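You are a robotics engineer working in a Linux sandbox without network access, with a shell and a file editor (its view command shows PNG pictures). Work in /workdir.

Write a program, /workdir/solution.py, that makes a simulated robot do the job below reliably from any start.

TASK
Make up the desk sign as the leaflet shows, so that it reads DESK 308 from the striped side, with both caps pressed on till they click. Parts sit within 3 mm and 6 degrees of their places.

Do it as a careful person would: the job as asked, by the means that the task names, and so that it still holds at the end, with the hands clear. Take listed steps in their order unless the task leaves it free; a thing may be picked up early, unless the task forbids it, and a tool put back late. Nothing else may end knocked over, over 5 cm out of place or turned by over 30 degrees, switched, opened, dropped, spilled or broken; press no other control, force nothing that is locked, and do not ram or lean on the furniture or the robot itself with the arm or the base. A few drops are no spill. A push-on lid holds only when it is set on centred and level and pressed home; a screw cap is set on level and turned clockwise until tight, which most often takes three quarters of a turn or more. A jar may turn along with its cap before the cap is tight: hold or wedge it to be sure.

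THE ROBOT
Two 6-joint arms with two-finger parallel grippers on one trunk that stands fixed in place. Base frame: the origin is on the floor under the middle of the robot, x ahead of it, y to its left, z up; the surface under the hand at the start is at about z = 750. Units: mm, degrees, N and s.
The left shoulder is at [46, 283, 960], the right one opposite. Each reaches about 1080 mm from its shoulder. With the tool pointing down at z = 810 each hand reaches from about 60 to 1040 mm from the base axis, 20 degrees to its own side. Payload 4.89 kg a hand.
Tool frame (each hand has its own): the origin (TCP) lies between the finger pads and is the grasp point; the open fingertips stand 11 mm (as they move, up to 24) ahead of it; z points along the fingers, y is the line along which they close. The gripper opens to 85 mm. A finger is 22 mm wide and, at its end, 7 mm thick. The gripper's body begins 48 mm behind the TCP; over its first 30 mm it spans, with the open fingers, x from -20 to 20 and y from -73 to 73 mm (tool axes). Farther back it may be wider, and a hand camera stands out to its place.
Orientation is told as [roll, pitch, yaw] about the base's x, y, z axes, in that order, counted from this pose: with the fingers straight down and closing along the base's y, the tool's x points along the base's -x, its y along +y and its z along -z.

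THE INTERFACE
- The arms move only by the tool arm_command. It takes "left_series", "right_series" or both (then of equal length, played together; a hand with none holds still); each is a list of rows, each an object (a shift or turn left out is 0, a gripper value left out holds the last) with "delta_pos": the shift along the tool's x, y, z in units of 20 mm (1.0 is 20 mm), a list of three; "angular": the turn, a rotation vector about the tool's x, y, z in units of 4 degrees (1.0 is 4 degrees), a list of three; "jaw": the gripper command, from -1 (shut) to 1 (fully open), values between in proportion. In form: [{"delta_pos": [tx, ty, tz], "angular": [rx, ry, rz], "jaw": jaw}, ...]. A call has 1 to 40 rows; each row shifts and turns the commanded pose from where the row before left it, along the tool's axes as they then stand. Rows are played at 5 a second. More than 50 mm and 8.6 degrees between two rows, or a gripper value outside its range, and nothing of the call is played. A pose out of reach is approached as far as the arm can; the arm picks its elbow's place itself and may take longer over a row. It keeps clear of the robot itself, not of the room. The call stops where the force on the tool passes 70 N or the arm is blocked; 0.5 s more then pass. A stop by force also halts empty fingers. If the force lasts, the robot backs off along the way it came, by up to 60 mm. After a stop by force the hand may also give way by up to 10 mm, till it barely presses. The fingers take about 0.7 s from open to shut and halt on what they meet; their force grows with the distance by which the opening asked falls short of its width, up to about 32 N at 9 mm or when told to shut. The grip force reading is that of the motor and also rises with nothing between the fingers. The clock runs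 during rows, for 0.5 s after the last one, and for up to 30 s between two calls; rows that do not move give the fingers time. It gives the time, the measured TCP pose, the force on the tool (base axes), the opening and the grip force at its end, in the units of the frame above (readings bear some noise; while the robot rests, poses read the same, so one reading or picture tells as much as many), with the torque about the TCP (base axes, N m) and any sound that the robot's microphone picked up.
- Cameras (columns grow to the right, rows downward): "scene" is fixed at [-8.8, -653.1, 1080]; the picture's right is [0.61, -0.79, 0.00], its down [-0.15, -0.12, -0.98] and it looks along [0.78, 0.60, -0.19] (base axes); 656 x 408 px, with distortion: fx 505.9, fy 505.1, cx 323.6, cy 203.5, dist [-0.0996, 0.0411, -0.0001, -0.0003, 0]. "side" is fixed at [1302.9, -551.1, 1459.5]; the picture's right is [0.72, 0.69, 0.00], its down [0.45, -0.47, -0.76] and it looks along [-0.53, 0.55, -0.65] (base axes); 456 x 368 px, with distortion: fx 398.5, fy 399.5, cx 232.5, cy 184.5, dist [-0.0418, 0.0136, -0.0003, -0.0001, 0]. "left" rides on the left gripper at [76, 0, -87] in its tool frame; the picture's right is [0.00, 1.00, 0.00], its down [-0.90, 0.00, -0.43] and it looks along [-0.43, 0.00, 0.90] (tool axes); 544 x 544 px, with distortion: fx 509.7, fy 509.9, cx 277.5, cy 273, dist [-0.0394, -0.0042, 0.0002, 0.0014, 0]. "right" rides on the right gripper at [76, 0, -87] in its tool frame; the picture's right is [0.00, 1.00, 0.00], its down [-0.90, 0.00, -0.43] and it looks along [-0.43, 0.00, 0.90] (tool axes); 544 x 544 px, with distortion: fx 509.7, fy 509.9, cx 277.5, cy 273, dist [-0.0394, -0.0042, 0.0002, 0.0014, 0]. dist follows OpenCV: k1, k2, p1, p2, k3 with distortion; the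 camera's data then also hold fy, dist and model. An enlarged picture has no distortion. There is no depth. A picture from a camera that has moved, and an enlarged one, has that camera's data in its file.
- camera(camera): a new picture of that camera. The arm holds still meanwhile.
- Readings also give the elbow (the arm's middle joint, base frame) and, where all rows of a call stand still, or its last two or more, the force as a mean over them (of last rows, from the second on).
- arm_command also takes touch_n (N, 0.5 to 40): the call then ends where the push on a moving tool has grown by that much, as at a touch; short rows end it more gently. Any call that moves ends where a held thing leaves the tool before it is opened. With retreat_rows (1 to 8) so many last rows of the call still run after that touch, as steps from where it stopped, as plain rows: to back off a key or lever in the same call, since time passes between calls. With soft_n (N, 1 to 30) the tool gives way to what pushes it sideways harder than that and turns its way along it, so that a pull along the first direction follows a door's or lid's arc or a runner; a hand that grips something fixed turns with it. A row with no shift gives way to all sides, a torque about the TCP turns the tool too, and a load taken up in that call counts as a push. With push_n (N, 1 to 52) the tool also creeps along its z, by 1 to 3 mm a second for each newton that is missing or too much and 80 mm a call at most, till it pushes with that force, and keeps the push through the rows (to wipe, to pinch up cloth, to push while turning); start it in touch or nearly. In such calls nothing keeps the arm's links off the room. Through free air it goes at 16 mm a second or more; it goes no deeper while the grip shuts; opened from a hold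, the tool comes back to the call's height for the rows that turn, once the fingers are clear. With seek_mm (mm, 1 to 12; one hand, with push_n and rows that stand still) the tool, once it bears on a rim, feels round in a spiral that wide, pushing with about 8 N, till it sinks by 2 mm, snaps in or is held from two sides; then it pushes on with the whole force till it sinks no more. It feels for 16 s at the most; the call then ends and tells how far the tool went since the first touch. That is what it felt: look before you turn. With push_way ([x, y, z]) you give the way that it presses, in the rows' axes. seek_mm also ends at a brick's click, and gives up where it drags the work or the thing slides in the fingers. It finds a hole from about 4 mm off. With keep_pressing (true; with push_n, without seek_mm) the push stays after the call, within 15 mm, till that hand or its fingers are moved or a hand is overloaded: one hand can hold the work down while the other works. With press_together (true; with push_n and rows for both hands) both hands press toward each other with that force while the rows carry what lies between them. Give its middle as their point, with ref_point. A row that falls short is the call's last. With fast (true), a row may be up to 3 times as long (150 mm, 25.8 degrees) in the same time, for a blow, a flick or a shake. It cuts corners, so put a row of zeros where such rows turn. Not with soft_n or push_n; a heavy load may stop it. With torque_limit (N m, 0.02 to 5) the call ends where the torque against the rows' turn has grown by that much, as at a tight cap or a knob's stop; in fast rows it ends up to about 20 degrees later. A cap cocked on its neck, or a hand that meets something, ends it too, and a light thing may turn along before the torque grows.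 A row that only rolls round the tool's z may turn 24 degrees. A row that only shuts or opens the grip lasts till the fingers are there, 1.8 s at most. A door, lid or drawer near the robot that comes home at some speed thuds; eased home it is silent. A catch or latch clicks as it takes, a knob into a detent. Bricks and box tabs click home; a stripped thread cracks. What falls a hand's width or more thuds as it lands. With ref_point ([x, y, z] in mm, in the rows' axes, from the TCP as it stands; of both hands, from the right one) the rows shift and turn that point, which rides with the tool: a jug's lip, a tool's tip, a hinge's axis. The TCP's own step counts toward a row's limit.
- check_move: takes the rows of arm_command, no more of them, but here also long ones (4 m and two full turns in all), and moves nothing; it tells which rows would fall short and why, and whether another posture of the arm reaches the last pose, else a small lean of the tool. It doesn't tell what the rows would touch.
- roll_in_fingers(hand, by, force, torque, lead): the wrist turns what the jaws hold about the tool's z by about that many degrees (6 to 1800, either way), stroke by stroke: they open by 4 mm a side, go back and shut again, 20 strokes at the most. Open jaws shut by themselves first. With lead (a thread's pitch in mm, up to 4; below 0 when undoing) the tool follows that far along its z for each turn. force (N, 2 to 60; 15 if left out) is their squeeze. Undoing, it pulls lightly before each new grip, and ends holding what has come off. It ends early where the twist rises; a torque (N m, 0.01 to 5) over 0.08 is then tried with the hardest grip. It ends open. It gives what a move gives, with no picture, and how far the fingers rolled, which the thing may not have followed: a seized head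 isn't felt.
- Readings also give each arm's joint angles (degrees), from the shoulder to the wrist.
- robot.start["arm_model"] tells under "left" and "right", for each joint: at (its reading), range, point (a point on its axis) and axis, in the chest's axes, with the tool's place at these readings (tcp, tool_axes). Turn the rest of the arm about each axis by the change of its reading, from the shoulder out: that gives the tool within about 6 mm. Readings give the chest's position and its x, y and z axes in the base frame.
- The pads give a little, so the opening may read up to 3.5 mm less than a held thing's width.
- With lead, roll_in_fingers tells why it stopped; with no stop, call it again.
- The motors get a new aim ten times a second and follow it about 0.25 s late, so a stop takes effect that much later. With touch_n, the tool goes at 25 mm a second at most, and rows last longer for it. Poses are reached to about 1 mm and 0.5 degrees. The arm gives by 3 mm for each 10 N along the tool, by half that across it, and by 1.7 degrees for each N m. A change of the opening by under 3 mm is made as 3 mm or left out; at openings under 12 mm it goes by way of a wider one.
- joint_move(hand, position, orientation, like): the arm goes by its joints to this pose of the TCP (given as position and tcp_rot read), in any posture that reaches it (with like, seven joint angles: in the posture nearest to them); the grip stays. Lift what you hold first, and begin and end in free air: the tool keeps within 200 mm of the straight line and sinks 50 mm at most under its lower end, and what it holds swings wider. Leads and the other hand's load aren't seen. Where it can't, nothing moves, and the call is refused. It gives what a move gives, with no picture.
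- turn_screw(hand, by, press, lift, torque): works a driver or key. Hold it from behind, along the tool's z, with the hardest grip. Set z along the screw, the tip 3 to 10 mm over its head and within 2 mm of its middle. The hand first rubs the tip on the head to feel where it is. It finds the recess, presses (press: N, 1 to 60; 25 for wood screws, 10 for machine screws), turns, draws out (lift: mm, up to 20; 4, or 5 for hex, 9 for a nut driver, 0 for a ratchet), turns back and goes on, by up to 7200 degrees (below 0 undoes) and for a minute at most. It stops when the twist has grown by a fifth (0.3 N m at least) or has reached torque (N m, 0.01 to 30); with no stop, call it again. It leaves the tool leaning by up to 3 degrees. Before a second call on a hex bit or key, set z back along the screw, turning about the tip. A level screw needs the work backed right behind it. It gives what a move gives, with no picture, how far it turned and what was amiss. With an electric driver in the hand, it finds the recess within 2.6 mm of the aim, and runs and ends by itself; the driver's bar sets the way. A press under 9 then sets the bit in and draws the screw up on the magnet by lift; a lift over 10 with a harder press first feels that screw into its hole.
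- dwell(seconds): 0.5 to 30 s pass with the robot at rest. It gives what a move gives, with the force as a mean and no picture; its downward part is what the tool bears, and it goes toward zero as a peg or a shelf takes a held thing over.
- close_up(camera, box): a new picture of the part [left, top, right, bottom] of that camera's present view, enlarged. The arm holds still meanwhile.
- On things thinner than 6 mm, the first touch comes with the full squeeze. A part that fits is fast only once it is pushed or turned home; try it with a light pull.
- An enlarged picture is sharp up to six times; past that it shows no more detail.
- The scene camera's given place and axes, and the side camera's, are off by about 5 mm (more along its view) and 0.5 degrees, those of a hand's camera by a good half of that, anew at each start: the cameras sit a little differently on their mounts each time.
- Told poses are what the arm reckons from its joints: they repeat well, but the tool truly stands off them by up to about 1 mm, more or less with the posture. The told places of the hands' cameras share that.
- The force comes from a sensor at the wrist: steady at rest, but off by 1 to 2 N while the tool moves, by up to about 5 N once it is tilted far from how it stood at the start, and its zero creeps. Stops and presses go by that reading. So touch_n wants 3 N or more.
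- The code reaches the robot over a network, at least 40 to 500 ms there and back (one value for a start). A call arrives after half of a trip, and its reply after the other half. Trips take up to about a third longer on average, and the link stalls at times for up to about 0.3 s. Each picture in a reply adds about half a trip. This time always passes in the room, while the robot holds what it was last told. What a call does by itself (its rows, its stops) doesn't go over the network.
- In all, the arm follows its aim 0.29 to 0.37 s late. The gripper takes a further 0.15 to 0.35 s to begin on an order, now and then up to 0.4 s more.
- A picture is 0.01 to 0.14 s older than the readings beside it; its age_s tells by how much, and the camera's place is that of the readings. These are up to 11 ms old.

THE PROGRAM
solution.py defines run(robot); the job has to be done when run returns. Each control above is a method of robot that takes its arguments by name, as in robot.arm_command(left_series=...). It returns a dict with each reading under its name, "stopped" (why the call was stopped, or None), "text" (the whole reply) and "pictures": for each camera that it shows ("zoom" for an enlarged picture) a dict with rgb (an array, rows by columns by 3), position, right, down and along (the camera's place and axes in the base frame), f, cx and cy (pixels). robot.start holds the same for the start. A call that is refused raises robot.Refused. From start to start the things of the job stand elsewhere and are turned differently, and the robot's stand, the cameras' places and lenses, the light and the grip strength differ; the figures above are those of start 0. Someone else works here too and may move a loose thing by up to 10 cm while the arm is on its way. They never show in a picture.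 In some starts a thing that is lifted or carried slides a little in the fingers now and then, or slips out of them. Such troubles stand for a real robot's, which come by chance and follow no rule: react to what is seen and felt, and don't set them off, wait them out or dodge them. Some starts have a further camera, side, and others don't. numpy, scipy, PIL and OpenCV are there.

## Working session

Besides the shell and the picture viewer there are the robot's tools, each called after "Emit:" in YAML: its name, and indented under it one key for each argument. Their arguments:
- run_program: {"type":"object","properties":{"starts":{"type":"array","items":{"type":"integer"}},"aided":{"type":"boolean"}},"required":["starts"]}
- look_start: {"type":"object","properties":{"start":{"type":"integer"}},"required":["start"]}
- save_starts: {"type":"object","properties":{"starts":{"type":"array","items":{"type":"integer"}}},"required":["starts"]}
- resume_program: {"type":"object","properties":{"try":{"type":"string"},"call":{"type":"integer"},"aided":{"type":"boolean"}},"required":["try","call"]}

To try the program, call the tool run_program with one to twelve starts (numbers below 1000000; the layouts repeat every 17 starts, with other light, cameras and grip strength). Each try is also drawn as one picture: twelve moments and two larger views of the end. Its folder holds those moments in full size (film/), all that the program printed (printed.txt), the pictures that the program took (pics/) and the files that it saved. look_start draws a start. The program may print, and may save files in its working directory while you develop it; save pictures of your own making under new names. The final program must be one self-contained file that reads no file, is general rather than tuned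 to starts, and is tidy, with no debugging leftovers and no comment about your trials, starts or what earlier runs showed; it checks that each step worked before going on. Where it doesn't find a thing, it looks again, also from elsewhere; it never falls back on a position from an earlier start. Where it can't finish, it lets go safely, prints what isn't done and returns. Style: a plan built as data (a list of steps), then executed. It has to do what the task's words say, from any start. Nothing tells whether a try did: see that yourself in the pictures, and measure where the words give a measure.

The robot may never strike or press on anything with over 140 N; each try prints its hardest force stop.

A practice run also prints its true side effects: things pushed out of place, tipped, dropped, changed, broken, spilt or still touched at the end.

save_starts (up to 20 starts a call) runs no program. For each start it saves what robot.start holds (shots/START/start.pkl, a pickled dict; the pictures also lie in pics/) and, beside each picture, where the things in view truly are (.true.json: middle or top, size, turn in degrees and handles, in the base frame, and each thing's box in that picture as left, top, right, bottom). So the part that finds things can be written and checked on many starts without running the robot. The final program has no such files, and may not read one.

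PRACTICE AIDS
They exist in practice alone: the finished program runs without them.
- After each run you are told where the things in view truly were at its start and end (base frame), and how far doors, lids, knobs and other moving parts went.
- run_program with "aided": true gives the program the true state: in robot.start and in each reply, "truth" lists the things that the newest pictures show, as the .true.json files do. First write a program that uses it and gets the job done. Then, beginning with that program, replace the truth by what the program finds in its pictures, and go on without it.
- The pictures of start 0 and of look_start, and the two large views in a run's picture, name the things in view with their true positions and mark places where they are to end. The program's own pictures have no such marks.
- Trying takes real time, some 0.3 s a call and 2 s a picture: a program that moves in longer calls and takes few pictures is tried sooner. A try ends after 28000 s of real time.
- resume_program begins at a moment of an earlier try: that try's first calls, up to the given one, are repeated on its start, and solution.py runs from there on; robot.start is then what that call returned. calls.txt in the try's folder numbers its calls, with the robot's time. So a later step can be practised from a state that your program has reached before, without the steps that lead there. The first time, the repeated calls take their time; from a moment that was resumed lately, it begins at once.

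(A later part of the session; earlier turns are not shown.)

```bash
cd /workdir && cat src/3_finding.py
```

```text
# ---------------------------------------------------------------------------------------------------
# Finding the things
# ---------------------------------------------------------------------------------------------------

# The tiles' print, 2 mm to a character; its middle lies 4 mm above the tile's.
PRINT = """
    ...#####...  ...#####...  ...#####...  .#########.  ...#####...  ............................
    ..#######..  ..#######..  .########..  .#########.  ..#######..  ............................
    .#########.  .#########.  .#########.  .#########.  .#########.  ............................
    .###...###.  .###...###.  .###...###.  .###.......  .###...###.  ............................
    .......###.  ####...####  .###...###.  .###.......  .###.......  .#####...####..####..##..##.
    ......###..  ###.....###  .####.####.  .########..  .###.###...  .######..##...##.###.##.##..
    ....####...  ###.....###  ..#######..  .#########.  .#########.  .#...##..#....###....##.##..
    ....#####..  ###.....###  .#########.  .####..###.  .#########.  .#....#..####..####..####...
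    ......####.  ###.....###  .###...###.  .......####  .###...###.  .#...##..##......###.####...
    .......###.  ####...####  .###...###.  .......####  .###...###.  .##..##..#....##..##.##.##..
    .###...###.  .###...###.  .###...###.  .###...###.  .###...###.  .#####...####..####..##..##.
    .#########.  .#########.  .#########.  .#########.  .#########.  .###.....####...##....#...#.
    ..#######..  ..#######..  .########..  ..#######..  ..#######..  ............................
    ...#####...  ...#####...  ...#####...  ...#####...  ...#####...  ............................
"""
GLYPHS = {label: np.float32([[mark == '#' for mark in row] for row in rows]) for label, rows in
          zip(('3', '0', '8', '5', '6', 'DESK'), zip(*(row.split() for row in PRINT.strip().splitlines())))}

CELL = 2.0
GRID = np.stack(np.meshgrid(np.arange(370, 1250, CELL), np.arange(-690, 690, CELL), [DESK], indexing='ij'), -1)[:, :, 0]


def raised_print(views):
    """Points above the desk at which print is matched between two views."""
    sift = cv2.SIFT_create(contrastThreshold=0.02)
    features = [(view, *sift.detectAndCompute(np.uint8(view.rgb.mean(axis=2)), np.uint8(view.clear))) for view in views]
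    points = []
    for (a, keys_a, marks_a), (b, keys_b, marks_b) in itertools.combinations(features, 2):
        if min(len(keys_a), len(keys_b)) < 2 or norm(a.eye - b.eye) < 150:
            continue
        for match, second in cv2.BFMatcher().knnMatch(marks_a, marks_b, k=2):
            if match.distance < 0.75 * second.distance:
                rays = np.c_[a.ray(keys_a[match.queryIdx].pt), -b.ray(keys_b[match.trainIdx].pt)]
                ranges = np.linalg.lstsq(rays, b.eye - a.eye, rcond=None)[0]
                point = a.eye + ranges[0] * rays[:, 0]
                if norm(rays @ ranges + a.eye - b.eye) < 10 and 150 < ranges[0] < 1100 and 20 < point[2] - DESK < 280:
                    points.append(point)
    return np.array(points)


def densest(values, width):
    """For each value, whether it is among the most that lie within that width of one another."""
    ordered = np.sort(values)
    first = ordered[(np.searchsorted(ordered, ordered + width) - np.arange(len(values))).argmax()]
    return (values >= first) & (values < first + width)


def find_leaflet(points):
    """The leaflet as a leaning slab through points of its print; a list of one or none."""
    if len(points) < 100:
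        return []
    faces = []
    for heading in range(0, 360, 2):
        axes = (frame(turn=heading * Z) @ frame(turn=-25 * X))[:3, :3]
        face = points[densest(points @ axes[:, 0], 390)] @ axes
        faces.append((face[densest(face[:, 1], 12)], axes))
    face, axes = max(faces, key=lambda each: len(each[0]))
    depth, (left, right) = face[:, 1].mean(), np.percentile(face[:, 0], (1, 99))
    middle = axes @ ((left + right) / 2, depth, (DESK + 133 - depth * axes[2, 1]) / axes[2, 2])
    half = np.clip(420 - (right - left) / 2, 215, 270)
    return [Thing(Shape([box((-half, -6, -150), (half, 150, 152))]), frame(middle, axes), 'leaflet')]


def edge_chart(views, height):
    """For eight directions, how well the views agree on an edge over each cell of the desk, at a height."""
    total, count = np.zeros((8, *GRID.shape[:2]), np.float32), 0.5
    for view in views:
        pixels = view.project(GRID + height * Z)
        valid = cv2.erode(np.floor(view.sample(pixels, view.clear)), np.ones((5, 5)))
        shade = cv2.GaussianBlur(np.log(view.sample(pixels, view.rgb.mean(axis=2)) + 20), (0, 0), 0.6)
        size, angle = cv2.cartToPolar(*np.gradient(shade))
        size = valid * size ** 2 / (size ** 2 + 0.04 ** 2)
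        for index, layer in enumerate(total):
            agreement = np.maximum(-np.cos(2 * angle - np.float32(index * np.pi / 4)), 0)
            layer += cv2.dilate(size * agreement ** 2, None)
        count = count + valid
    return np.uint16(100 * total / count)


def likely_poses(shape, views, boxes, lift=0.0):
    """Poses at which the level edges of a shape match the views, best first, none of them within a box."""
    rows = shape.edges[(np.abs(shape.edges[:, 5]) < 0.1) & (shape.edges[:, 2] > 1)]
    rows = rows[::max(1, len(rows) // 100)]
    heights = np.rint(rows[:, 2] + lift)
    rim = int(norm(rows[:, :2]).max() / CELL) + 2
    charts = {height: np.pad(edge_chart(views, height), ((0, 0), (rim, rim), (rim, rim))) for height in set(heights)}
    size = GRID.shape[:2]
    best, headings = np.zeros(size, np.uint16), np.zeros(size)
    for heading in np.arange(0, 360 if shape is STAND else 180, 2.0):
        pose = frame(turn=heading * Z)
        cells = np.rint(apply(pose, rows[:, :3])[:, :2] / CELL).astype(int) + rim
        directions = np.rint(bearing(apply(pose, rows[:, 3:6]).T) / 22.5).astype(int) % 8
        score = np.zeros(size, np.uint16)
        for height, direction, (row, column) in zip(heights, directions, cells):
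            score += charts[height][direction, row:row + size[0], column:column + size[1]]
        headings[score > best] = heading
        best = np.maximum(best, score)
    peaks = np.argwhere((best == ndimage.maximum_filter(best, 15)) & (best > 0.5 * best.max()))
    peaks = [tuple(peak) for peak in peaks[distances(GRID[tuple(peaks.T)] + (lift + 3) * Z, boxes) > 0]]
    return [frame(GRID[peak] + lift * Z, headings[peak] * Z) for peak in sorted(peaks, key=best.item)[:-6:-1]]


def level_spread(pose, shift, turn):
    """The freedom of a thing that stays on what it lies on."""
    up = np.arange(3) == np.abs(pose[2, :3]).argmax()
    return np.r_[shift * ~up, turn * up]


def darkness(points, views, masks, boxes):
    """For each point, the share of the views of it whose masks mark it dark, and the number of those views."""
    seen = np.array([view.sees(points, boxes) for view in views])
    dark = np.array([view.value(mask, points) for view, mask in zip(views, masks)])
    return (dark * seen).sum(axis=0) / np.maximum(seen.sum(axis=0), 1), seen.sum(axis=0)


def is_wood(thing, views):
    points = surface(solids([thing])[0], 8)
    colours = np.vstack([view.value(view.rgb, points[view.sees(points)]) / np.percentile(view.rgb, 70, axis=(0, 1))
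                         for view in views])
    return np.mean(colours[:, 0] > 1.35 * colours[:, 2]) > 0.35


def find_blocks(views, known):
    """The slotted blocks, and the tiles that stand in them."""
    boxes, things = solids(known), []
    fits = [(shape, fit(shape, pose, views, (4, 4, 0, 0, 0, 2), boxes)) for shape in BLOCK_SLOTS
            for pose in likely_poses(shape, views, boxes) if is_wood(Thing(shape, pose), views)]
    for shape, found in sorted(fits, key=lambda each: -each[1].support - each[1].weakest):
        block = Thing(shape, found.pose, 'block')
        if any(thing.shape is shape or norm(thing.position - block.position) < 45 for thing in things):
            continue
        things.append(block)
        for x, tile_shape in BLOCK_SLOTS[shape]:
            tile = Thing(tile_shape, block.pose @ frame((x, 0, 34)))
            face = surface(Box(tile.pose @ frame(10 * Z), tile_shape.half - (3, 2.5, 13)), 5)
            if darkness(face, views, [view.dark for view in views], boxes)[0].mean() > 0.5:
                read_tile(tile, views, boxes)
                things.append(tile)
    return things


def find_rail(views, known):
    """The rail on the desk, or lying across something low; a list of one or none."""
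    boxes = solids(known)
    for lift, spread in ((7, (4, 4, 1.5, 0, 0, 2)), (19, (12, 12, 10, 0, 9, 4)),
                         (36, (16, 16, 12, 0, 18, 5)), (86, (14, 14, 14, 0, 9, 4))):
        fits = [fit(RAIL, pose, views, spread, boxes) for pose in likely_poses(RAIL, views, ROOM + boxes, lift)]
        fits = [each for each in fits if each.support > 0.4 and each.weakest > 0.3
                and (distances(apply(each.pose, np.outer(np.linspace(-115, 115, 24), X)), boxes) > 3).all()]
        if fits:
            return [Thing(RAIL, max(fits, key=lambda each: each.support).pose, 'rail')]
    return []


def find_spots(views, masks, known, alike_boxes, agreement):
    """What the masks mark besides the known things that look alike: upright caps as such, all else as spots."""
    boxes = solids(known)
    strange = [cv2.morphologyEx(mask * view.beside(alike_boxes, 2), cv2.MORPH_OPEN, np.ones((4, 4)))
               for view, mask in zip(views, masks)]
    cells = GRID[:, :, None] + np.outer(np.arange(4, 100, 5), Z)
    solid = np.zeros(cells.shape[:3], bool)
    for level in range(cells.shape[2]):
        votes = sum(view.sample(view.project(cells[::2, ::2, level]), mask) for view, mask in zip(views, strange))
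        patches = ndimage.label(cv2.resize(votes, GRID.shape[1::-1]) > 1.4)[0]
        chosen = (np.bincount(patches.ravel()) < 6000)[patches]
        share, count = darkness(cells[chosen, level], views, masks, boxes)
        solid[chosen, level] = (share > agreement) & (count >= 2) & (distances(cells[chosen, level], boxes) > 2)
    groups = ndimage.label(ndimage.binary_dilation(solid, np.ones((3, 3, 1))), np.ones((3, 3, 3)))[0][solid]
    cells, things = cells[solid], []
    for points in sorted((cells[groups == index] for index in set(groups)), key=len, reverse=True):
        low, high, middle = points.min(axis=0) - 3, points.max(axis=0) + 3, points.mean(axis=0)
        borne = np.minimum(distances(points, boxes), points[:, 2] - DESK).min() < 8
        if len(points) < 50 or not borne or (high - low).max() > 140:
            continue
        foot = points[points[:, 2] < low[2] + 9].mean(axis=0)
        cap = fit(CAP, frame(np.r_[foot[:2], DESK + CAP.half[2]]), views, (4, 4, 0, 0, 0, 0), boxes)
        if cap.weakest > 0.5 and (high - low).max() < 45:
            things.append(Thing(CAP, cap.pose, 'cap'))
        else:
            things.append(Thing(Shape([box(low - middle, high - middle)]), frame(middle), 'spot'))
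    return things


def find_strays(views, stand, known):
    """Caps and fallen tiles: first what is navy, then what is very dark, then what is fairly dark."""
    things = []
    for masks, alike_boxes, agreement in (([view.navy for view in views], [STRIPE], 0.7),
                                          ([view.darker(0.47) for view in views], [], 0.78),
                                          ([view.darker(0.62) for view in views], STAND.boxes, 0.65)):
        alike_boxes = placed(alike_boxes, stand.pose) + solids(each for each in known + things if each.shape.edges is None)
        things += find_spots(views, masks, known + things, alike_boxes, agreement)
    return things


def read_tile(tile, views, boxes):
    """Reads a tile's print and turns its axes to match; the label is left empty if no print is seen."""
    readings = [(0.5, '', tile.pose)]
    for view, turn, (label, glyph) in itertools.product(views, (0 * X, 180 * X, 180 * Y, 180 * Z), GLYPHS.items()):
        pose = tile.pose @ frame(turn=turn)
        facing = -pose[:3, 1] @ unit(view.eye - tile.position)
        if shape_of(label) is not tile.shape or facing < 0.3:
            continue
        model = cv2.GaussianBlur(np.pad(np.kron(glyph, np.ones((2, 2), np.float32)), 2), (0, 0), 0.9)
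        down, across = np.indices(np.add(model.shape, 6))
        points = apply(pose, np.stack([across - across.mean(), 0 * down - 2.5, 4 + down.mean() - down], axis=-1))
        if view.sees(points[::4, ::4].reshape(-1, 3), boxes).mean() > 0.85:
            face = view.sample(view.project(points))[..., 1]
            readings.append((cv2.matchTemplate(face, model, cv2.TM_CCOEFF_NORMED).max(), label, pose))
    _, tile.label, tile.pose = max(readings, key=lambda reading: reading[0])


def read_cap(cap, views, boxes):
    """Turns a cap's axes over if the black of its hole shows at the top, or fails to show at the bottom."""
    ends = [(view, end) for view in views for end in (-1, 1) if view.sees(cap.position[None], boxes)[0]]
    if ends:
        view, end = max(ends, key=lambda each: each[1] * cap.pose[:3, 2] @ unit(each[0].eye - cap.position))
        face = np.vstack([ring(7 * end * Z, radius, 8 * radius) for radius in range(1, 6)])
        black, grey = np.percentile(view.value(view.shades[1], apply(cap.pose, face)), (10, 65))
        if (black < 0.38 * grey) == (end > 0):
            cap.pose = fit(CAP, cap.pose @ frame(-Z, 180 * X), views, (1, 1, 2, 2, 2, 0), boxes).pose


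def may_be_tile(shape, pose, views, boxes):
    """Whether a tile at this pose would be mostly outside the boxes, where the views show some navy."""
    faces = surface(Box(pose, 0.85 * shape.half), 6)
    share, count = darkness(faces, views, [view.navy for view in views], boxes)
    return share @ count > 0.17 * count.sum() and np.mean(distances(faces, boxes) == 0) < 0.33


def tile_poses(middle, views, boxes):
    """A few (shape, pose) near a point at which a tile's outline follows the edges in all views."""
    cells = middle + 3 * (np.indices((61, 61, 61)).reshape(3, -1).T - 30)
    seen = [view.sees(cells, boxes) for view in views]
    dark, count = darkness(cells, views, [view.darker(0.72) for view in views], boxes)
    unlikely = np.where(count > 0, 1 - dark, 0.5) + (cells[:, 2] < DESK - 2) + (distances(cells, boxes) == 0)
    shares = np.linspace(0.1, 0.9, 4)[:, None, None, None]

    def cell(points):
        return np.clip(np.rint((points - middle) / 3).astype(int) + 30, 0, 60) @ (61 * 61, 61, 1)

    def misfit(shape, turns, places, reach):
        corners = (shape.half * [(1, 0, 1), (1, 0, -1), (-1, 0, -1), (-1, 0, 1)]) @ turns.transpose(0, 2, 1)
        cost = unlikely[cell(places[:, None] + 0.8 * shares * corners)].mean(axis=(0, 2)) / 2
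        corners = corners + places[:, None]
        rim = cell(corners + shares * (np.roll(corners, 1, axis=1) - corners))
        for view, visible in zip(views, seen):
            pixels = view.project(corners)
            sides = np.roll(pixels, 1, axis=1) - pixels
            out = unit(sides)[..., ::-1] * (1, -1)
            out *= np.sign((out * (pixels - pixels.mean(axis=1, keepdims=True))).sum(axis=2, keepdims=True))
            thick = np.abs((out * (view.project(corners + 2.3 * turns[:, None, :, 1]) - pixels)).sum(axis=2, keepdims=True))
            spots = np.clip(pixels + thick * out + shares * sides + 0.5, 0, len(view.rgb) - 1).astype(int)
            way = np.rint(np.arctan2(out[..., 1], out[..., 0]) * 8 / np.pi).astype(int) % 16
            off = np.minimum(view.rims[way, spots[..., 1], spots[..., 0]] / (reach * view.scale(middle)), 1)
            cost += np.where(visible[rim], off, 0.65).mean(axis=(0, 2)) / len(views)
        return cost

    random, found = np.random.default_rng(0), []
    for shape in TILES:
        turns, places = Rotation.random(60000, random).as_matrix(), random.normal(middle - 8 * Z, (11, 11, 17), (60000, 3))
        kept = misfit(shape, turns, places, 14).argsort()[:500]
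        for reach in np.geomspace(14, 2, 16):
            size = (24 * len(kept), 3)
            turns = Rotation.from_rotvec(random.normal(0, reach / 90, size)).as_matrix() @ turns[kept].repeat(24, axis=0)
            places = random.normal(places[kept].repeat(24, axis=0), reach / 5)
            costs = misfit(shape, turns, places, reach).reshape(-1, 24)
            kept = (24 * np.arange(len(costs)) + costs.argmin(axis=1))[costs.min(axis=1).argsort()[:int(0.8 * len(costs))]]
        found += [(shape, frame(places[index], turns[index])) for index in kept[:2]]
    return [each for each in found if may_be_tile(*each, views, boxes)]


def cap_poses(middle, boxes):
    """(shape, pose) for the ways in which a cap can rest at a place, on the desk or on what is below it."""
    column = np.linspace(middle, np.r_[middle[:2], DESK], 100)
    place = np.r_[middle[:2], column[distances(column, boxes) == 0, 2].max(initial=DESK) + CAP.half[2]]
    return [(CAP, frame(place))] + [(CAP, frame(place, heading * Z) @ frame(turn=90 * Y)) for heading in range(0, 180, 20)]


def rested(shape, pose):
    """The pose made exactly level where it nearly is, and then set on the desk or a block's slot if it is near."""
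    if shape is CAP and abs(pose[2, 2]) < 0.98:
        pose = pose @ frame(turn=bearing(pose[2, :3]) * Z)
    axis = np.abs(pose[2, :3]).argmax()
    lean = np.degrees(np.cross(pose[:3, axis] * np.sign(pose[2, axis]), Z))
    if norm(lean) > {CAP: 12, RAIL: 1.5}.get(shape, 4):
        return pose
    pose = turned(pose, lean, pose[:3, 3])
    gap = pose[2, 3] - shape.half[axis] - DESK
    drop = min(gap, gap - 6, key=abs)
    return shifted(pose, -drop * Z) if abs(drop) < 2.5 else pose


def identify(thing, views, boxes):
    """Settles what a thing is and how it lies, from close views of it; tells whether that worked."""
    boxes = near(boxes, thing.position, 160)
    spreads = {RAIL: (4, 4, 2, 2, 1, 2), CAP: (3, 3, 3, 8, 8, 0)}

    def guesses():
        if thing.shape in (RAIL, CAP, *TILES):
            yield [(thing.shape, thing.pose @ frame(turn=roll * X)) for roll in range(0, 360, 90 if thing.shape is RAIL else 360)]
        if thing.shape is not RAIL:
            yield cap_poses(thing.position, boxes) + tile_poses(thing.position, views, boxes)

    for group in guesses():
        fits = [(shape, fit(shape, pose, views, spreads.get(shape, (3, 3, 2, 3, 3, 3)), boxes)) for shape, pose in group]
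        fits = [(shape, each) for shape, each in fits
                if each.support > (0.7 if shape is CAP else 0.5) and each.weakest > 0.35 and each.samples > 22 * len(views)]
        if fits:
            shape, best = max(fits, key=lambda each: (each[1].support - 0.45) * each[1].samples + 40 * each[1].weakest)
            thing.shape, thing.pose, thing.label = shape, best.pose, {RAIL: 'rail', CAP: 'cap'}.get(shape, '')
            if shape is not RAIL:
                (read_cap if shape is CAP else read_tile)(thing, views, boxes)
            thing.pose = rested(shape, thing.pose)
            return True
    return False


def free_radius(views):
    """For each cell, how far round it the views show nothing but bare desk."""
    bright, seen = 0, 0
    for view in views:
        pixels = view.project(GRID)
        bright, seen = bright + view.sample(pixels, view.clear - view.dark), seen + view.sample(pixels, view.clear)
    return CELL * ndimage.distance_transform_edt(np.pad(bright > 0.7 * seen + 0.1, 1))[1:-1, 1:-1]
```

```bash
cd /workdir && cat src/4_motion.py src/5_planning.py
```

```text
# ---------------------------------------------------------------------------------------------------
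# The arms
# ---------------------------------------------------------------------------------------------------

# slack: how much farther the arm could stretch; twist: the last joint; links: points along wrist and forearm.
Posture = namedtuple('Posture', 'slack twist links')


class Arm:
    """The kinematics of one arm, elbow up, from the robot's own model of it."""

    def __init__(self, model, chest):
        points, axes = np.array(model['point']), np.array(model['axis'])
        side = axes[1] * np.sign(axes[1][1])
        flat = points - np.outer(points @ side, side)
        self.base = points[0] + chest
        self.offset = (points[6] - points[0]) @ side
        self.upper, self.fore = norm(flat[3] - flat[1]), norm(flat[4] - flat[3])
        self.knuckle = abs((points[6] - points[4]) @ axes[5])
        self.tool = abs((model['tcp'] - points[5]) @ axes[6])

    def wrist_axes(self, position, pointing):
        """The wrist's middle, the normal of the arm's plane and the direction of the last link but one."""
        wrist = position - self.tool * pointing
        out = (wrist - self.base)[:2]
        heading = np.arctan2(out[1], out[0]) - np.arcsin(np.clip(self.offset / norm(out), -1, 1))
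        side = np.array([-np.sin(heading), np.cos(heading), 0])
        return wrist, side, unit(np.cross(pointing, side))

    def posture(self, pose):
        wrist, side, link = self.wrist_axes(pose[:3, 3], pose[:3, 2])
        bend = wrist - self.knuckle * link
        end = bend - self.offset * side
        span = norm(end - self.base)
        opening = np.arccos(np.clip((self.upper ** 2 + span ** 2 - self.fore ** 2) / (2 * self.upper * span), -1, 1))
        way = (end - self.base) / span
        elbow = self.base + self.upper * (np.cos(opening) * way + np.sin(opening) * np.cross(way, side))
        twist = np.degrees(np.arctan2(link @ pose[:3, 1], -link @ pose[:3, 0]))
        links = np.vstack([np.linspace(wrist, bend, 3), np.linspace(bend, end, 4), np.linspace(end, elbow, 8)])
        return Posture(self.upper + self.fore - span, twist, links)

    def reaches(self, pose, slack=4.0):
        posture = self.posture(pose)
        return posture.slack >= slack and abs(posture.twist) <= 170 and posture.links[0, 0] > 270

    def raised(self, pose, height):
        """The pose lifted to a height, and drawn in toward the shoulder as far as the reach needs."""
        pose = shifted(pose, max(0, height - pose[2, 3]) * Z)
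        inward = unit((self.base - pose[:3, 3]) * (1, 1, 0))
        for _ in range(80):
            if self.posture(pose).slack >= 3:
                break
            pose = shifted(pose, 4 * inward)
        return pose

    def sweep(self, start, end, pace):
        """Poses, one to a row, from start to end, with the last joint kept within its range."""
        twists = self.posture(start).twist, self.posture(end).twist

        def between(share):
            mix = start + share * (end - start)
            pointing = unit(mix[:3, 2])
            link = self.wrist_axes(mix[:3, 3], pointing)[2]
            straight = frame(mix[:3, 3], np.array([-link, np.cross(link, pointing), pointing]).T)
            return straight @ frame(turn=(twists[0] + share * (twists[1] - twists[0])) * Z)

        probes = [between(share) for share in np.linspace(0, 1, 7)]
        turn = 6 * max(norm(turn_of(inverse(a) @ b)) for a, b in zip(probes, probes[1:]))
        count = int(np.ceil(max(norm(end[:3, 3] - start[:3, 3]) / pace, turn / 7.5) - 0.01))
        return [between((row + 1) / count) for row in range(count)]


@functools.lru_cache(maxsize=None)
def hand_points(opening):
    """Points over the hand, and the room that each of them needs."""
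    boxes = gripper_boxes(opening) + [CAMERA_BOX]
    groups = [surface(solid, 5 if index < 2 else 8 if index < 6 else 16) for index, solid in enumerate(boxes)]
    room = [np.full(len(group), 0.8 if index < 2 else 2 if index < 8 else 5) for index, group in enumerate(groups)]
    return np.vstack(groups), np.concatenate(room)


class Hand:
    """One arm with its gripper and camera. load is the thing it holds, with its pose in the tool's axes."""

    LINK_RADIUS = 55

    def __init__(self, robot, side):
        self.robot, self.side = robot, side
        self.arm = Arm(robot.start['arm_model'][side], np.array(robot.start['chest position']))
        self.rest = frame((330, 1.15 * self.arm.base[1], DESK + 380), 180 * Y)
        self.mount = np.eye(4)
        self.calibrated = False
        self.camera_offsets = []
        self.load = None
        self.span = 0.0
        self.sounds = ''
        self.read(robot.start)
        self.aim = self.pose

    def read(self, reply):
        turn = Rotation.from_euler('xyz', reply[f'{self.side}_tcp_rot'], degrees=True).as_matrix()
        self.pose = frame(reply[f'{self.side}_position'], turn @ np.diag([-1.0, 1.0, -1.0]))
        self.opening = reply[f'{self.side}_gripper_width']
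        self.sounds += ' ' + str(reply.get('heard') or '')

    def clicked(self):
        return 'snap' in self.sounds or 'click' in self.sounds

    def held(self):
        """The load where it is now, with the gripper, camera and arm that hold it."""
        links = [Box(frame(point), np.full(3, 45)) for point in self.arm.posture(self.pose).links]
        holder = placed(gripper_boxes(self.opening) + [CAMERA_BOX], self.pose) + links
        return Thing(self.load.shape, self.pose @ self.load.pose, self.load.label, holder)

    def command(self, rows, **options):
        """Plays rows; tells whether they were stopped."""
        try:
            reply = self.robot.arm_command(**{f'{self.side}_series': rows}, **options)
        except self.robot.Refused as refusal:
            self.aim = self.pose
            raise Trouble(f'the {self.side} arm refused a move: {refusal}') from None
        self.read(reply)
        if reply['stopped'] or 'push_n' in options:
            self.aim = self.pose
        if self.load and self.opening < 0.6 * self.span:
            name, self.load = self.load.name, None
            raise Trouble(f'the {name} slipped out of the fingers')
        return bool(reply['stopped'])

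    def follow(self, path, settle=0, **options):
        """Goes through poses, one to a row; tells whether the hand was stopped on the way."""
        rows = []
        for pose in path:
            step = inverse(self.aim) @ pose
            rows.append({'delta_pos': (step[:3, 3] / 20).tolist(), 'angular': (turn_of(step) / 4).tolist()})
            self.aim = pose
        rows += [{}] * settle
        return any(self.command(rows[first:first + 40], **options) for first in range(0, len(rows), 40))

    def feel(self, goal, force=6, pace=5):
        """Moves in a straight line till it touches something; tells whether it did."""
        return self.follow(self.arm.sweep(self.aim, goal, pace), touch_n=force)

    def sink(self, height, force):
        """Goes slowly straight down to a height or till it touches something; tells whether it did."""
        return self.feel(shifted(self.aim, (height - self.aim[2, 3]) * Z), force, pace=1.5)

    def push(self, force, shifts):
        """Presses straight down, and meanwhile goes through some shifts from where it is, one to a row."""
        self.follow([shifted(self.aim, shift) for shift in shifts], push_n=force, push_way=(-self.aim[2, :3]).tolist())

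    def glide(self, path):
        """Follows a path through free air to its end. The aim is drawn toward where the hand really gets."""
        for _ in range(3):
            if path and self.follow(path, settle=1):
                self.follow([], settle=4)
                raise Trouble(f'the {self.side} arm was stopped on its way')
            drift = inverse(self.aim) @ self.pose
            if norm(drift[:3, 3]) < 2.5:
                self.aim = self.aim @ frame(0.4 * drift[:3, 3], 0.4 * turn_of(drift))
                return
            path, self.aim = self.arm.sweep(self.pose, self.aim, 10), self.pose
        raise Trouble(f'the {self.side} arm fell short')

    def move(self, goal, pace=10):
        self.glide(self.arm.sweep(self.aim, goal, pace))

    def clearance(self, pose, opening, boxes, cargo=()):
        """The least room, beyond what is needed, between hand, arm and cargo and the boxes or the desk."""
        points, room = hand_points(round(opening))
        links = self.arm.posture(pose).links
        points = np.vstack([apply(pose, np.vstack([points, *cargo])), links])
        room = np.r_[room, np.zeros(len(points) - len(room) - len(links)), np.full(len(links), self.LINK_RADIUS)]
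        return (np.minimum(distances(points, boxes), points[:, 2] - DESK) - room).min()

    def cargo(self):
        """Points over the load, as it is held and as it would hang after sliding down in the fingers."""
        if not self.load:
            return []
        points = apply(self.load.pose, surface(self.load.shape.boxes[0], 10))
        return [points, points - self.pose[2, :3] * min(35, 2 * self.load.shape.half[2])]

    def travel(self, goal, boxes):
        """Goes to a pose by the lowest way that keeps well clear of the boxes."""
        start, cargo = self.aim, self.cargo()
        ends = [(pose, self.clearance(pose, self.opening, boxes, cargo)) for pose in (start, goal)]
        over = frame((600, self.arm.base[1] / 2, 0), 180 * Y)

        def margin(pose):
            wanted = min(min(room, 20) - 1 + 0.3 * (norm(pose[:2, 3] - end[:2, 3]) + norm(turn_of(inverse(end) @ pose)))
                         for end, room in ends)
            return self.clearance(pose, self.opening, boxes, cargo) - min(wanted, 25)

        ways = []
        for detour, height in itertools.product(([], [over]), (130, 170, 220, 290)):
            knots = [start] + [self.arm.raised(pose, DESK + height) for pose in [start] + detour + [goal]] + [goal]
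            path = [pose for a, b in zip(knots, knots[1:]) for pose in self.arm.sweep(a, b, 25 if cargo else 35)]
            ways.append((min(map(margin, path), default=0), path))
            if ways[-1][0] >= 0:
                break
        least, path = max(ways, key=lambda way: way[0])
        if least < -15:
            raise Trouble(f'the {self.side} arm has no clear way')
        self.glide(path)

    def align(self, goal, points):
        """Brings points of the tool over their places at a goal. Tiny moves are coarse, so it hops there anew."""
        for attempt in range(6):
            if norm((apply(self.pose, points) - apply(goal, points))[:, :2]).max() > 0.5 + 0.05 * attempt:
                self.glide([shifted(goal, 5 * goal[:3, 1] + 3 * Z), goal])

    def open(self, opening):
        if self.load or abs(opening - self.opening) > 3:
            self.load = None
            self.command([{'jaw': opening / 42.5 - 1}])

    def shut(self):
        self.command([{'jaw': -1}])
        self.span = self.opening

    def look(self, points=None):
        """Takes a picture: of all that the camera sees, or enlarged round some points."""
        sample = self.robot.start['pictures'][self.side]
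        size = np.array(sample['rgb'].shape[1::-1])
        low, high = 0 * size, size
        if points is not None:
            seen = apply(inverse(self.pose @ CAMERA @ self.mount), points)
            pixels = np.clip(seen[:, :2] / np.maximum(seen[:, 2:], 1) * sample['f'] + (sample['cx'], sample['cy']), 0, size)
            side = np.clip(np.ptp(pixels, axis=0).max() + 60, 130, size.min())
            low = np.clip((pixels.min(axis=0) + pixels.max(axis=0) - side) / 2, 0, size - side)
            high = low + side
        reply = self.robot.close_up(camera=self.side, box=[int(value) for value in (*low, *high)])
        view = View(reply['pictures']['zoom'], self.mount, placed(gripper_boxes(self.opening), self.pose))
        self.camera_offsets.append(inverse(view.told) @ self.pose)
        self.pose = view.told @ np.mean(self.camera_offsets, axis=0)
        return view

    def gauge(self, view):
        """Trues the load's place between the fingers from a view of it upright; gives how far it has slid down."""
        shape, held = self.load.shape, self.held().pose
        best = max((fit(shape, shifted(held, -slide * Z), [view], (0, 1, 2, 0, 0, 0))
                    for slide in np.arange(0, min(40, 2 * shape.half[2]), 3)), key=lambda each: each.support + each.weakest)
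        if best.support < 0.8:
            return 0
        self.load.pose = self.load.pose @ frame((inverse(held) @ best.pose)[1, 3] * Y)
        return max(0, held[2, 3] - best.pose[2, 3])

    def lookout(self, pose, asides, boxes):
        """The first of some poses beside this one that has room round it, else the roomiest."""
        poses = [self.arm.raised(shifted(pose, aside), DESK + 120) for aside in asides]
        return max(poses, key=lambda each: min(12, self.clearance(each, self.opening, boxes, self.cargo()[:1])))

    def viewpoint(self, target, heading, tilt, distance, boxes):
        """(How far off, the tool's pose) for the nearest thing to a look along heading, tilt from plumb."""
        camera = frame(target, heading * Z) @ frame(turn=(180 - tilt) * Y) @ frame(turn=90 * Z) @ frame(-distance * Z)
        ideal = camera @ inverse(CAMERA)
        hinge = unit(np.cross(Z, self.arm.base - target))
        options = itertools.product(range(0, 90, 6), (0, 15, -15, 30, -30, 60, -60, 90, -90))
        for lean, swing in sorted(options, key=lambda option: option[0] + 0.6 * abs(option[1])):
            pose = turned(turned(ideal, swing * Z, target), lean * hinge, target)
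            if pose[2, 2] < -0.55 and self.arm.reaches(pose, 12) and self.clearance(pose, 85, boxes, self.cargo()) > 25:
                return lean + 0.6 * abs(swing), pose
        return np.inf, None
# ---------------------------------------------------------------------------------------------------
# Choosing a hand and a grip
# ---------------------------------------------------------------------------------------------------

# start, end: the part's poses; grip: the tool's pose in the part's axes; opening: the jaws' before they shut.
Move = namedtuple('Move', 'hand start end grip opening')

STAND_OFF = 55
RELEASE = 12
MEETING = (600, 0, DESK + 190)


def alike(shape, pose):
    """The poses that come to the same for a part."""
    if shape is CAP and abs(pose[2, 2]) < 0.9:
        return [pose]
    return [pose @ frame(turn=angle * Z) for angle in range(0, 360, {CAP: 30, RAIL: 180}.get(shape, 360))]


def grip_width(shape, grip):
    return 2 * shape.half @ np.abs(grip[:3, 1])


def drawn_back(tool, extent):
    """The tool's pose, moved so that its camera sees as far as that along the tool's x."""
    return tool @ frame(max(0, extent - 50) * (X - Z))


def place_pads(shape, axes, settings):
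    """The grip with these tool axes whose pads cover the part best and touch nothing else in any (pose, boxes)."""
    half = np.abs(axes.T) @ shape.half
    tips = np.array(list(itertools.product(np.arange(-12, 13, 2.0), [0], np.arange(-half[2], 11, 0.5))))
    extent = (0, 0, 6.5) if shape is CAP else np.minimum(shape.half - 0.5, 30) * (np.abs(axes[:, 1]) < 0.5)
    patch = np.array(list(itertools.product(*(np.linspace(-each, each, 13 if each else 1) for each in extent)))) @ axes
    weights = np.exp(-(norm(patch) / 16) ** 2)
    inside = np.minimum(11 - np.abs(patch[:, 0] - tips[:, :1]), 3 * (tips[:, 2:] - patch[:, 2]))
    cover = np.sqrt(np.maximum(inside, 0) / 11) @ weights / weights.sum() - 0.001 * np.abs(tips[:, 0])
    outline = [(0, 0)] + [(side * 11, -back) for side in (-1, 1) for back in (0, 12, 24)] + [(-15, -37), (15, -37)]
    rim = np.array([(x, side * (half[1] + out), z) for x, z in outline for side in (-1, 1) for out in (0, 12)])
    points = (tips[:, None] + rim).reshape(-1, 3) @ axes.T
    for pose, boxes in settings:
        there = apply(pose, points)
        room = np.minimum(distances(there, near(boxes, pose[:3, 3], 70)) - 0.5, there[:, 2] - DESK)
        cover[room.reshape(len(tips), -1).min(axis=1) < 1.4] = 0
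    if cover.max() < (0.1 if shape is CAP else 0.02):
        return None
    return frame(axes @ (tips[cover.argmax()] - fingertip(2 * half[1]) * Z), axes)


def workable(hand, pose, width, opening, boxes):
    """Whether a hand can get to a pose and away from it, both with open jaws and with the part in them."""
    stages = [(pose, opening), (pose, width), (shifted(pose, 15 * Z), width), (shifted(pose, 40 * Z), width),
              (pose @ frame(-0.4 * STAND_OFF * Z), opening), (pose @ frame(-STAND_OFF * Z), opening)]
    return all(hand.arm.reaches(stage) and hand.clearance(stage, jaws, boxes) > 0 for stage, jaws in stages)


def strain(hand, pose):
    """How awkward a tool pose is: leaning, stretched or wound up."""
    posture = hand.arm.posture(pose)
    if pose[2, 2] > -0.45 or posture.slack < 0 or abs(posture.twist) > 168 or posture.links[:, 2].min() < DESK + 70:
        return np.inf
    return np.degrees(np.arccos(min(-pose[2, 2], 1))) + 0.4 * max(0, 25 - posture.slack) + 0.02 * abs(posture.twist)


def plan_move(hands, thing, ends, boxes, closings=(Y, -Y)):
    """The least awkward way to bring a thing to one of the poses in one grip; None if there is none."""
    shape, options = thing.shape, []
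    starts = alike(shape, thing.pose) if shape is CAP else [thing.pose]
    for hand, closing, angle in itertools.product(hands, closings, range(0, 360, 5)):
        across = np.roll(closing, 1)
        axes = frame(turn=angle * closing)[:3, :3] @ np.array([across, closing, np.cross(across, closing)]).T
        rough = frame(-16 * axes[:, 2], axes)
        picks, places = ([(strain(hand, pose @ rough), pose) for pose in poses if pose[2, :3] @ axes[:, 2] < -0.45]
                         for poses in (starts, ends))
        options += [(a + b + 0.02 * max(a, b) ** 1.5, hand, start, end, axes)
                    for (a, start), (b, end) in itertools.product(picks, places) if a + b < np.inf]
    for _, hand, start, end, axes in sorted(options, key=lambda option: option[0])[:400]:
        grip = place_pads(shape, axes, ((start, boxes + thing.holder), (end, boxes)))
        if grip is None:
            continue
        width = grip_width(shape, grip)
        if workable(hand, end @ grip, width, width + RELEASE, boxes):
            for opening in (width + 24, width + 9):
                if workable(hand, start @ grip, width, opening, boxes + thing.holder):
                    return Move(hand, start, end, grip, opening)
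    return None


def free_places(shape, free, boxes, beside):
    """A few places on the bare desk with room round them, within reach of both hands and not far from a point."""
    cells, free = GRID[::8, ::8].reshape(-1, 3), free[::8, ::8].ravel()
    room = np.minimum(free, distances(cells, boxes)) - shape.half.max()
    merit = np.minimum(room, 90) - 0.15 * norm(cells - (680, 0, DESK)) - 0.05 * norm(cells - beside)
    merit[room < 10] = -np.inf
    for _ in range(4):
        if merit.max() > -np.inf:
            yield cells[merit.argmax()]
            merit[norm(cells - cells[merit.argmax()]) < 100] = -np.inf


def desk_poses(shape, up, place):
    """The part resting at a place with one of its axes up, at various headings."""
    across = np.roll(up, 1)
    axes = np.array([across, np.cross(up, across), up])
    return [frame(place + shape.half @ np.abs(up) * Z, heading * Z) @ frame(turn=axes) for heading in range(0, 360, 30)]


def upward(pose):
    """The part's axis that points most nearly up."""
    return max((X, Y, Z, -X, -Y, -Z), key=lambda axis: pose[2, :3] @ axis)


def plan_halt(hands, thing, free, boxes):
    """A move to a free place that leaves a thing upright, or else a quarter turn from upright."""
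    shape = thing.shape
    places = list(free_places(shape, free, boxes, thing.position))
    for up, place in itertools.product({CAP: (Z, X, -X), RAIL: (Z, Y, -Y)}.get(shape, (Z, X, -X, Y, -Y)), places):
        edges = (Z, -Z, X, -X) if shape is DIGIT_TILE else (Z, -Z)
        move = plan_move(hands, thing, desk_poses(shape, up, place), boxes, edges if up[1] else (Y, -Y))
        if move:
            return move
    return None


def plan_lift(hands, thing, boxes):
    """For a fallen tile or rail, a square grip that leaves its middle free for the other hand. The move has no end."""
    if thing.shape is CAP or thing.pose[2, 2] > 0.9:
        return None
    level = Y if abs(thing.pose[2, 1]) < 0.7 else Z
    closing, aside = {DIGIT_TILE: (X, 0), WORD_TILE: (Z, 29), RAIL: (level, 45)}[thing.shape]
    half = np.r_[13 if aside else 18, thing.shape.half[1:]]
    for hand, offset in itertools.product(hands, (frame(aside * X), frame(-aside * X))):
        portion = Thing(Shape([box(-half, half)]), thing.pose @ offset)
        move = plan_move([hand], portion, [portion.pose], boxes, (closing, -closing))
        if move and np.abs(move.grip[:3, 2]).max() > 0.98:
            return Move(hand, thing.pose, None, offset @ move.grip, move.opening)
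    return None


def plan_touch(hands, points, boxes):
    """(hand, pose at the first point) for the least awkward way of the shut fingertips to some points, or None."""
    options = []
    for hand, lean, swing, twist in itertools.product(hands, range(0, 46, 3), range(0, 360, 45), range(0, 360, 30)):
        heading = bearing(points[0] - hand.arm.base) + swing
        axes = frame(turn=heading * Z) @ frame(turn=(180 - lean) * Y) @ frame(turn=twist * Z)
        poses = [shifted(axes, point) @ frame(-fingertip(0) * Z) for point in points]
        options.append((max(strain(hand, pose) for pose in poses), hand, poses))
    for cost, hand, poses in sorted(options, key=lambda option: option[0]):
        if cost < np.inf and all(hand.arm.reaches(pose, 8) and hand.clearance(pose, 0, boxes) > 0 for pose in poses):
            return hand, poses[0]
    return None


def ways_out(thing, boxes):
    """Shifts that take a thing over the desk into more room or nearer the robot, best first."""
    points = surface(Box(thing.pose, thing.shape.half - 2), 6)
    shifts = [shift for length in (60, 30) for shift in ring(0, length, 16)
              if all(distances(points + share * shift, boxes).min() > 0 for share in np.linspace(0.15, 1, 8))]
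    return sorted(shifts, key=lambda shift: 0.2 * norm(thing.position + shift - MEETING)
                  - min(70, distances(points + shift, boxes).min()))[:6]


def offering(giver, taker):
    """The pose in which one hand holds its load out to the other: top first, unless the fingers cover that."""
    toward = bearing(taker.arm.base - giver.arm.base)
    way = frame(turn=toward * Z)[:3, :3] @ (X + Z)
    first = giver.load.pose[:3, 2 if abs(giver.load.pose[2, 2]) < 0.8 else 1]
    poses = [frame(MEETING, (toward + swing) * Z) @ frame(turn=(180 - lean) * Y) @ frame(turn=twist * Z)
             for swing, lean, twist in itertools.product((0, 20, -20), (45, 60), range(0, 360, 10))]
    return max(filter(giver.arm.reaches, poses), key=lambda pose: way @ pose[:3, :3] @ first)
```

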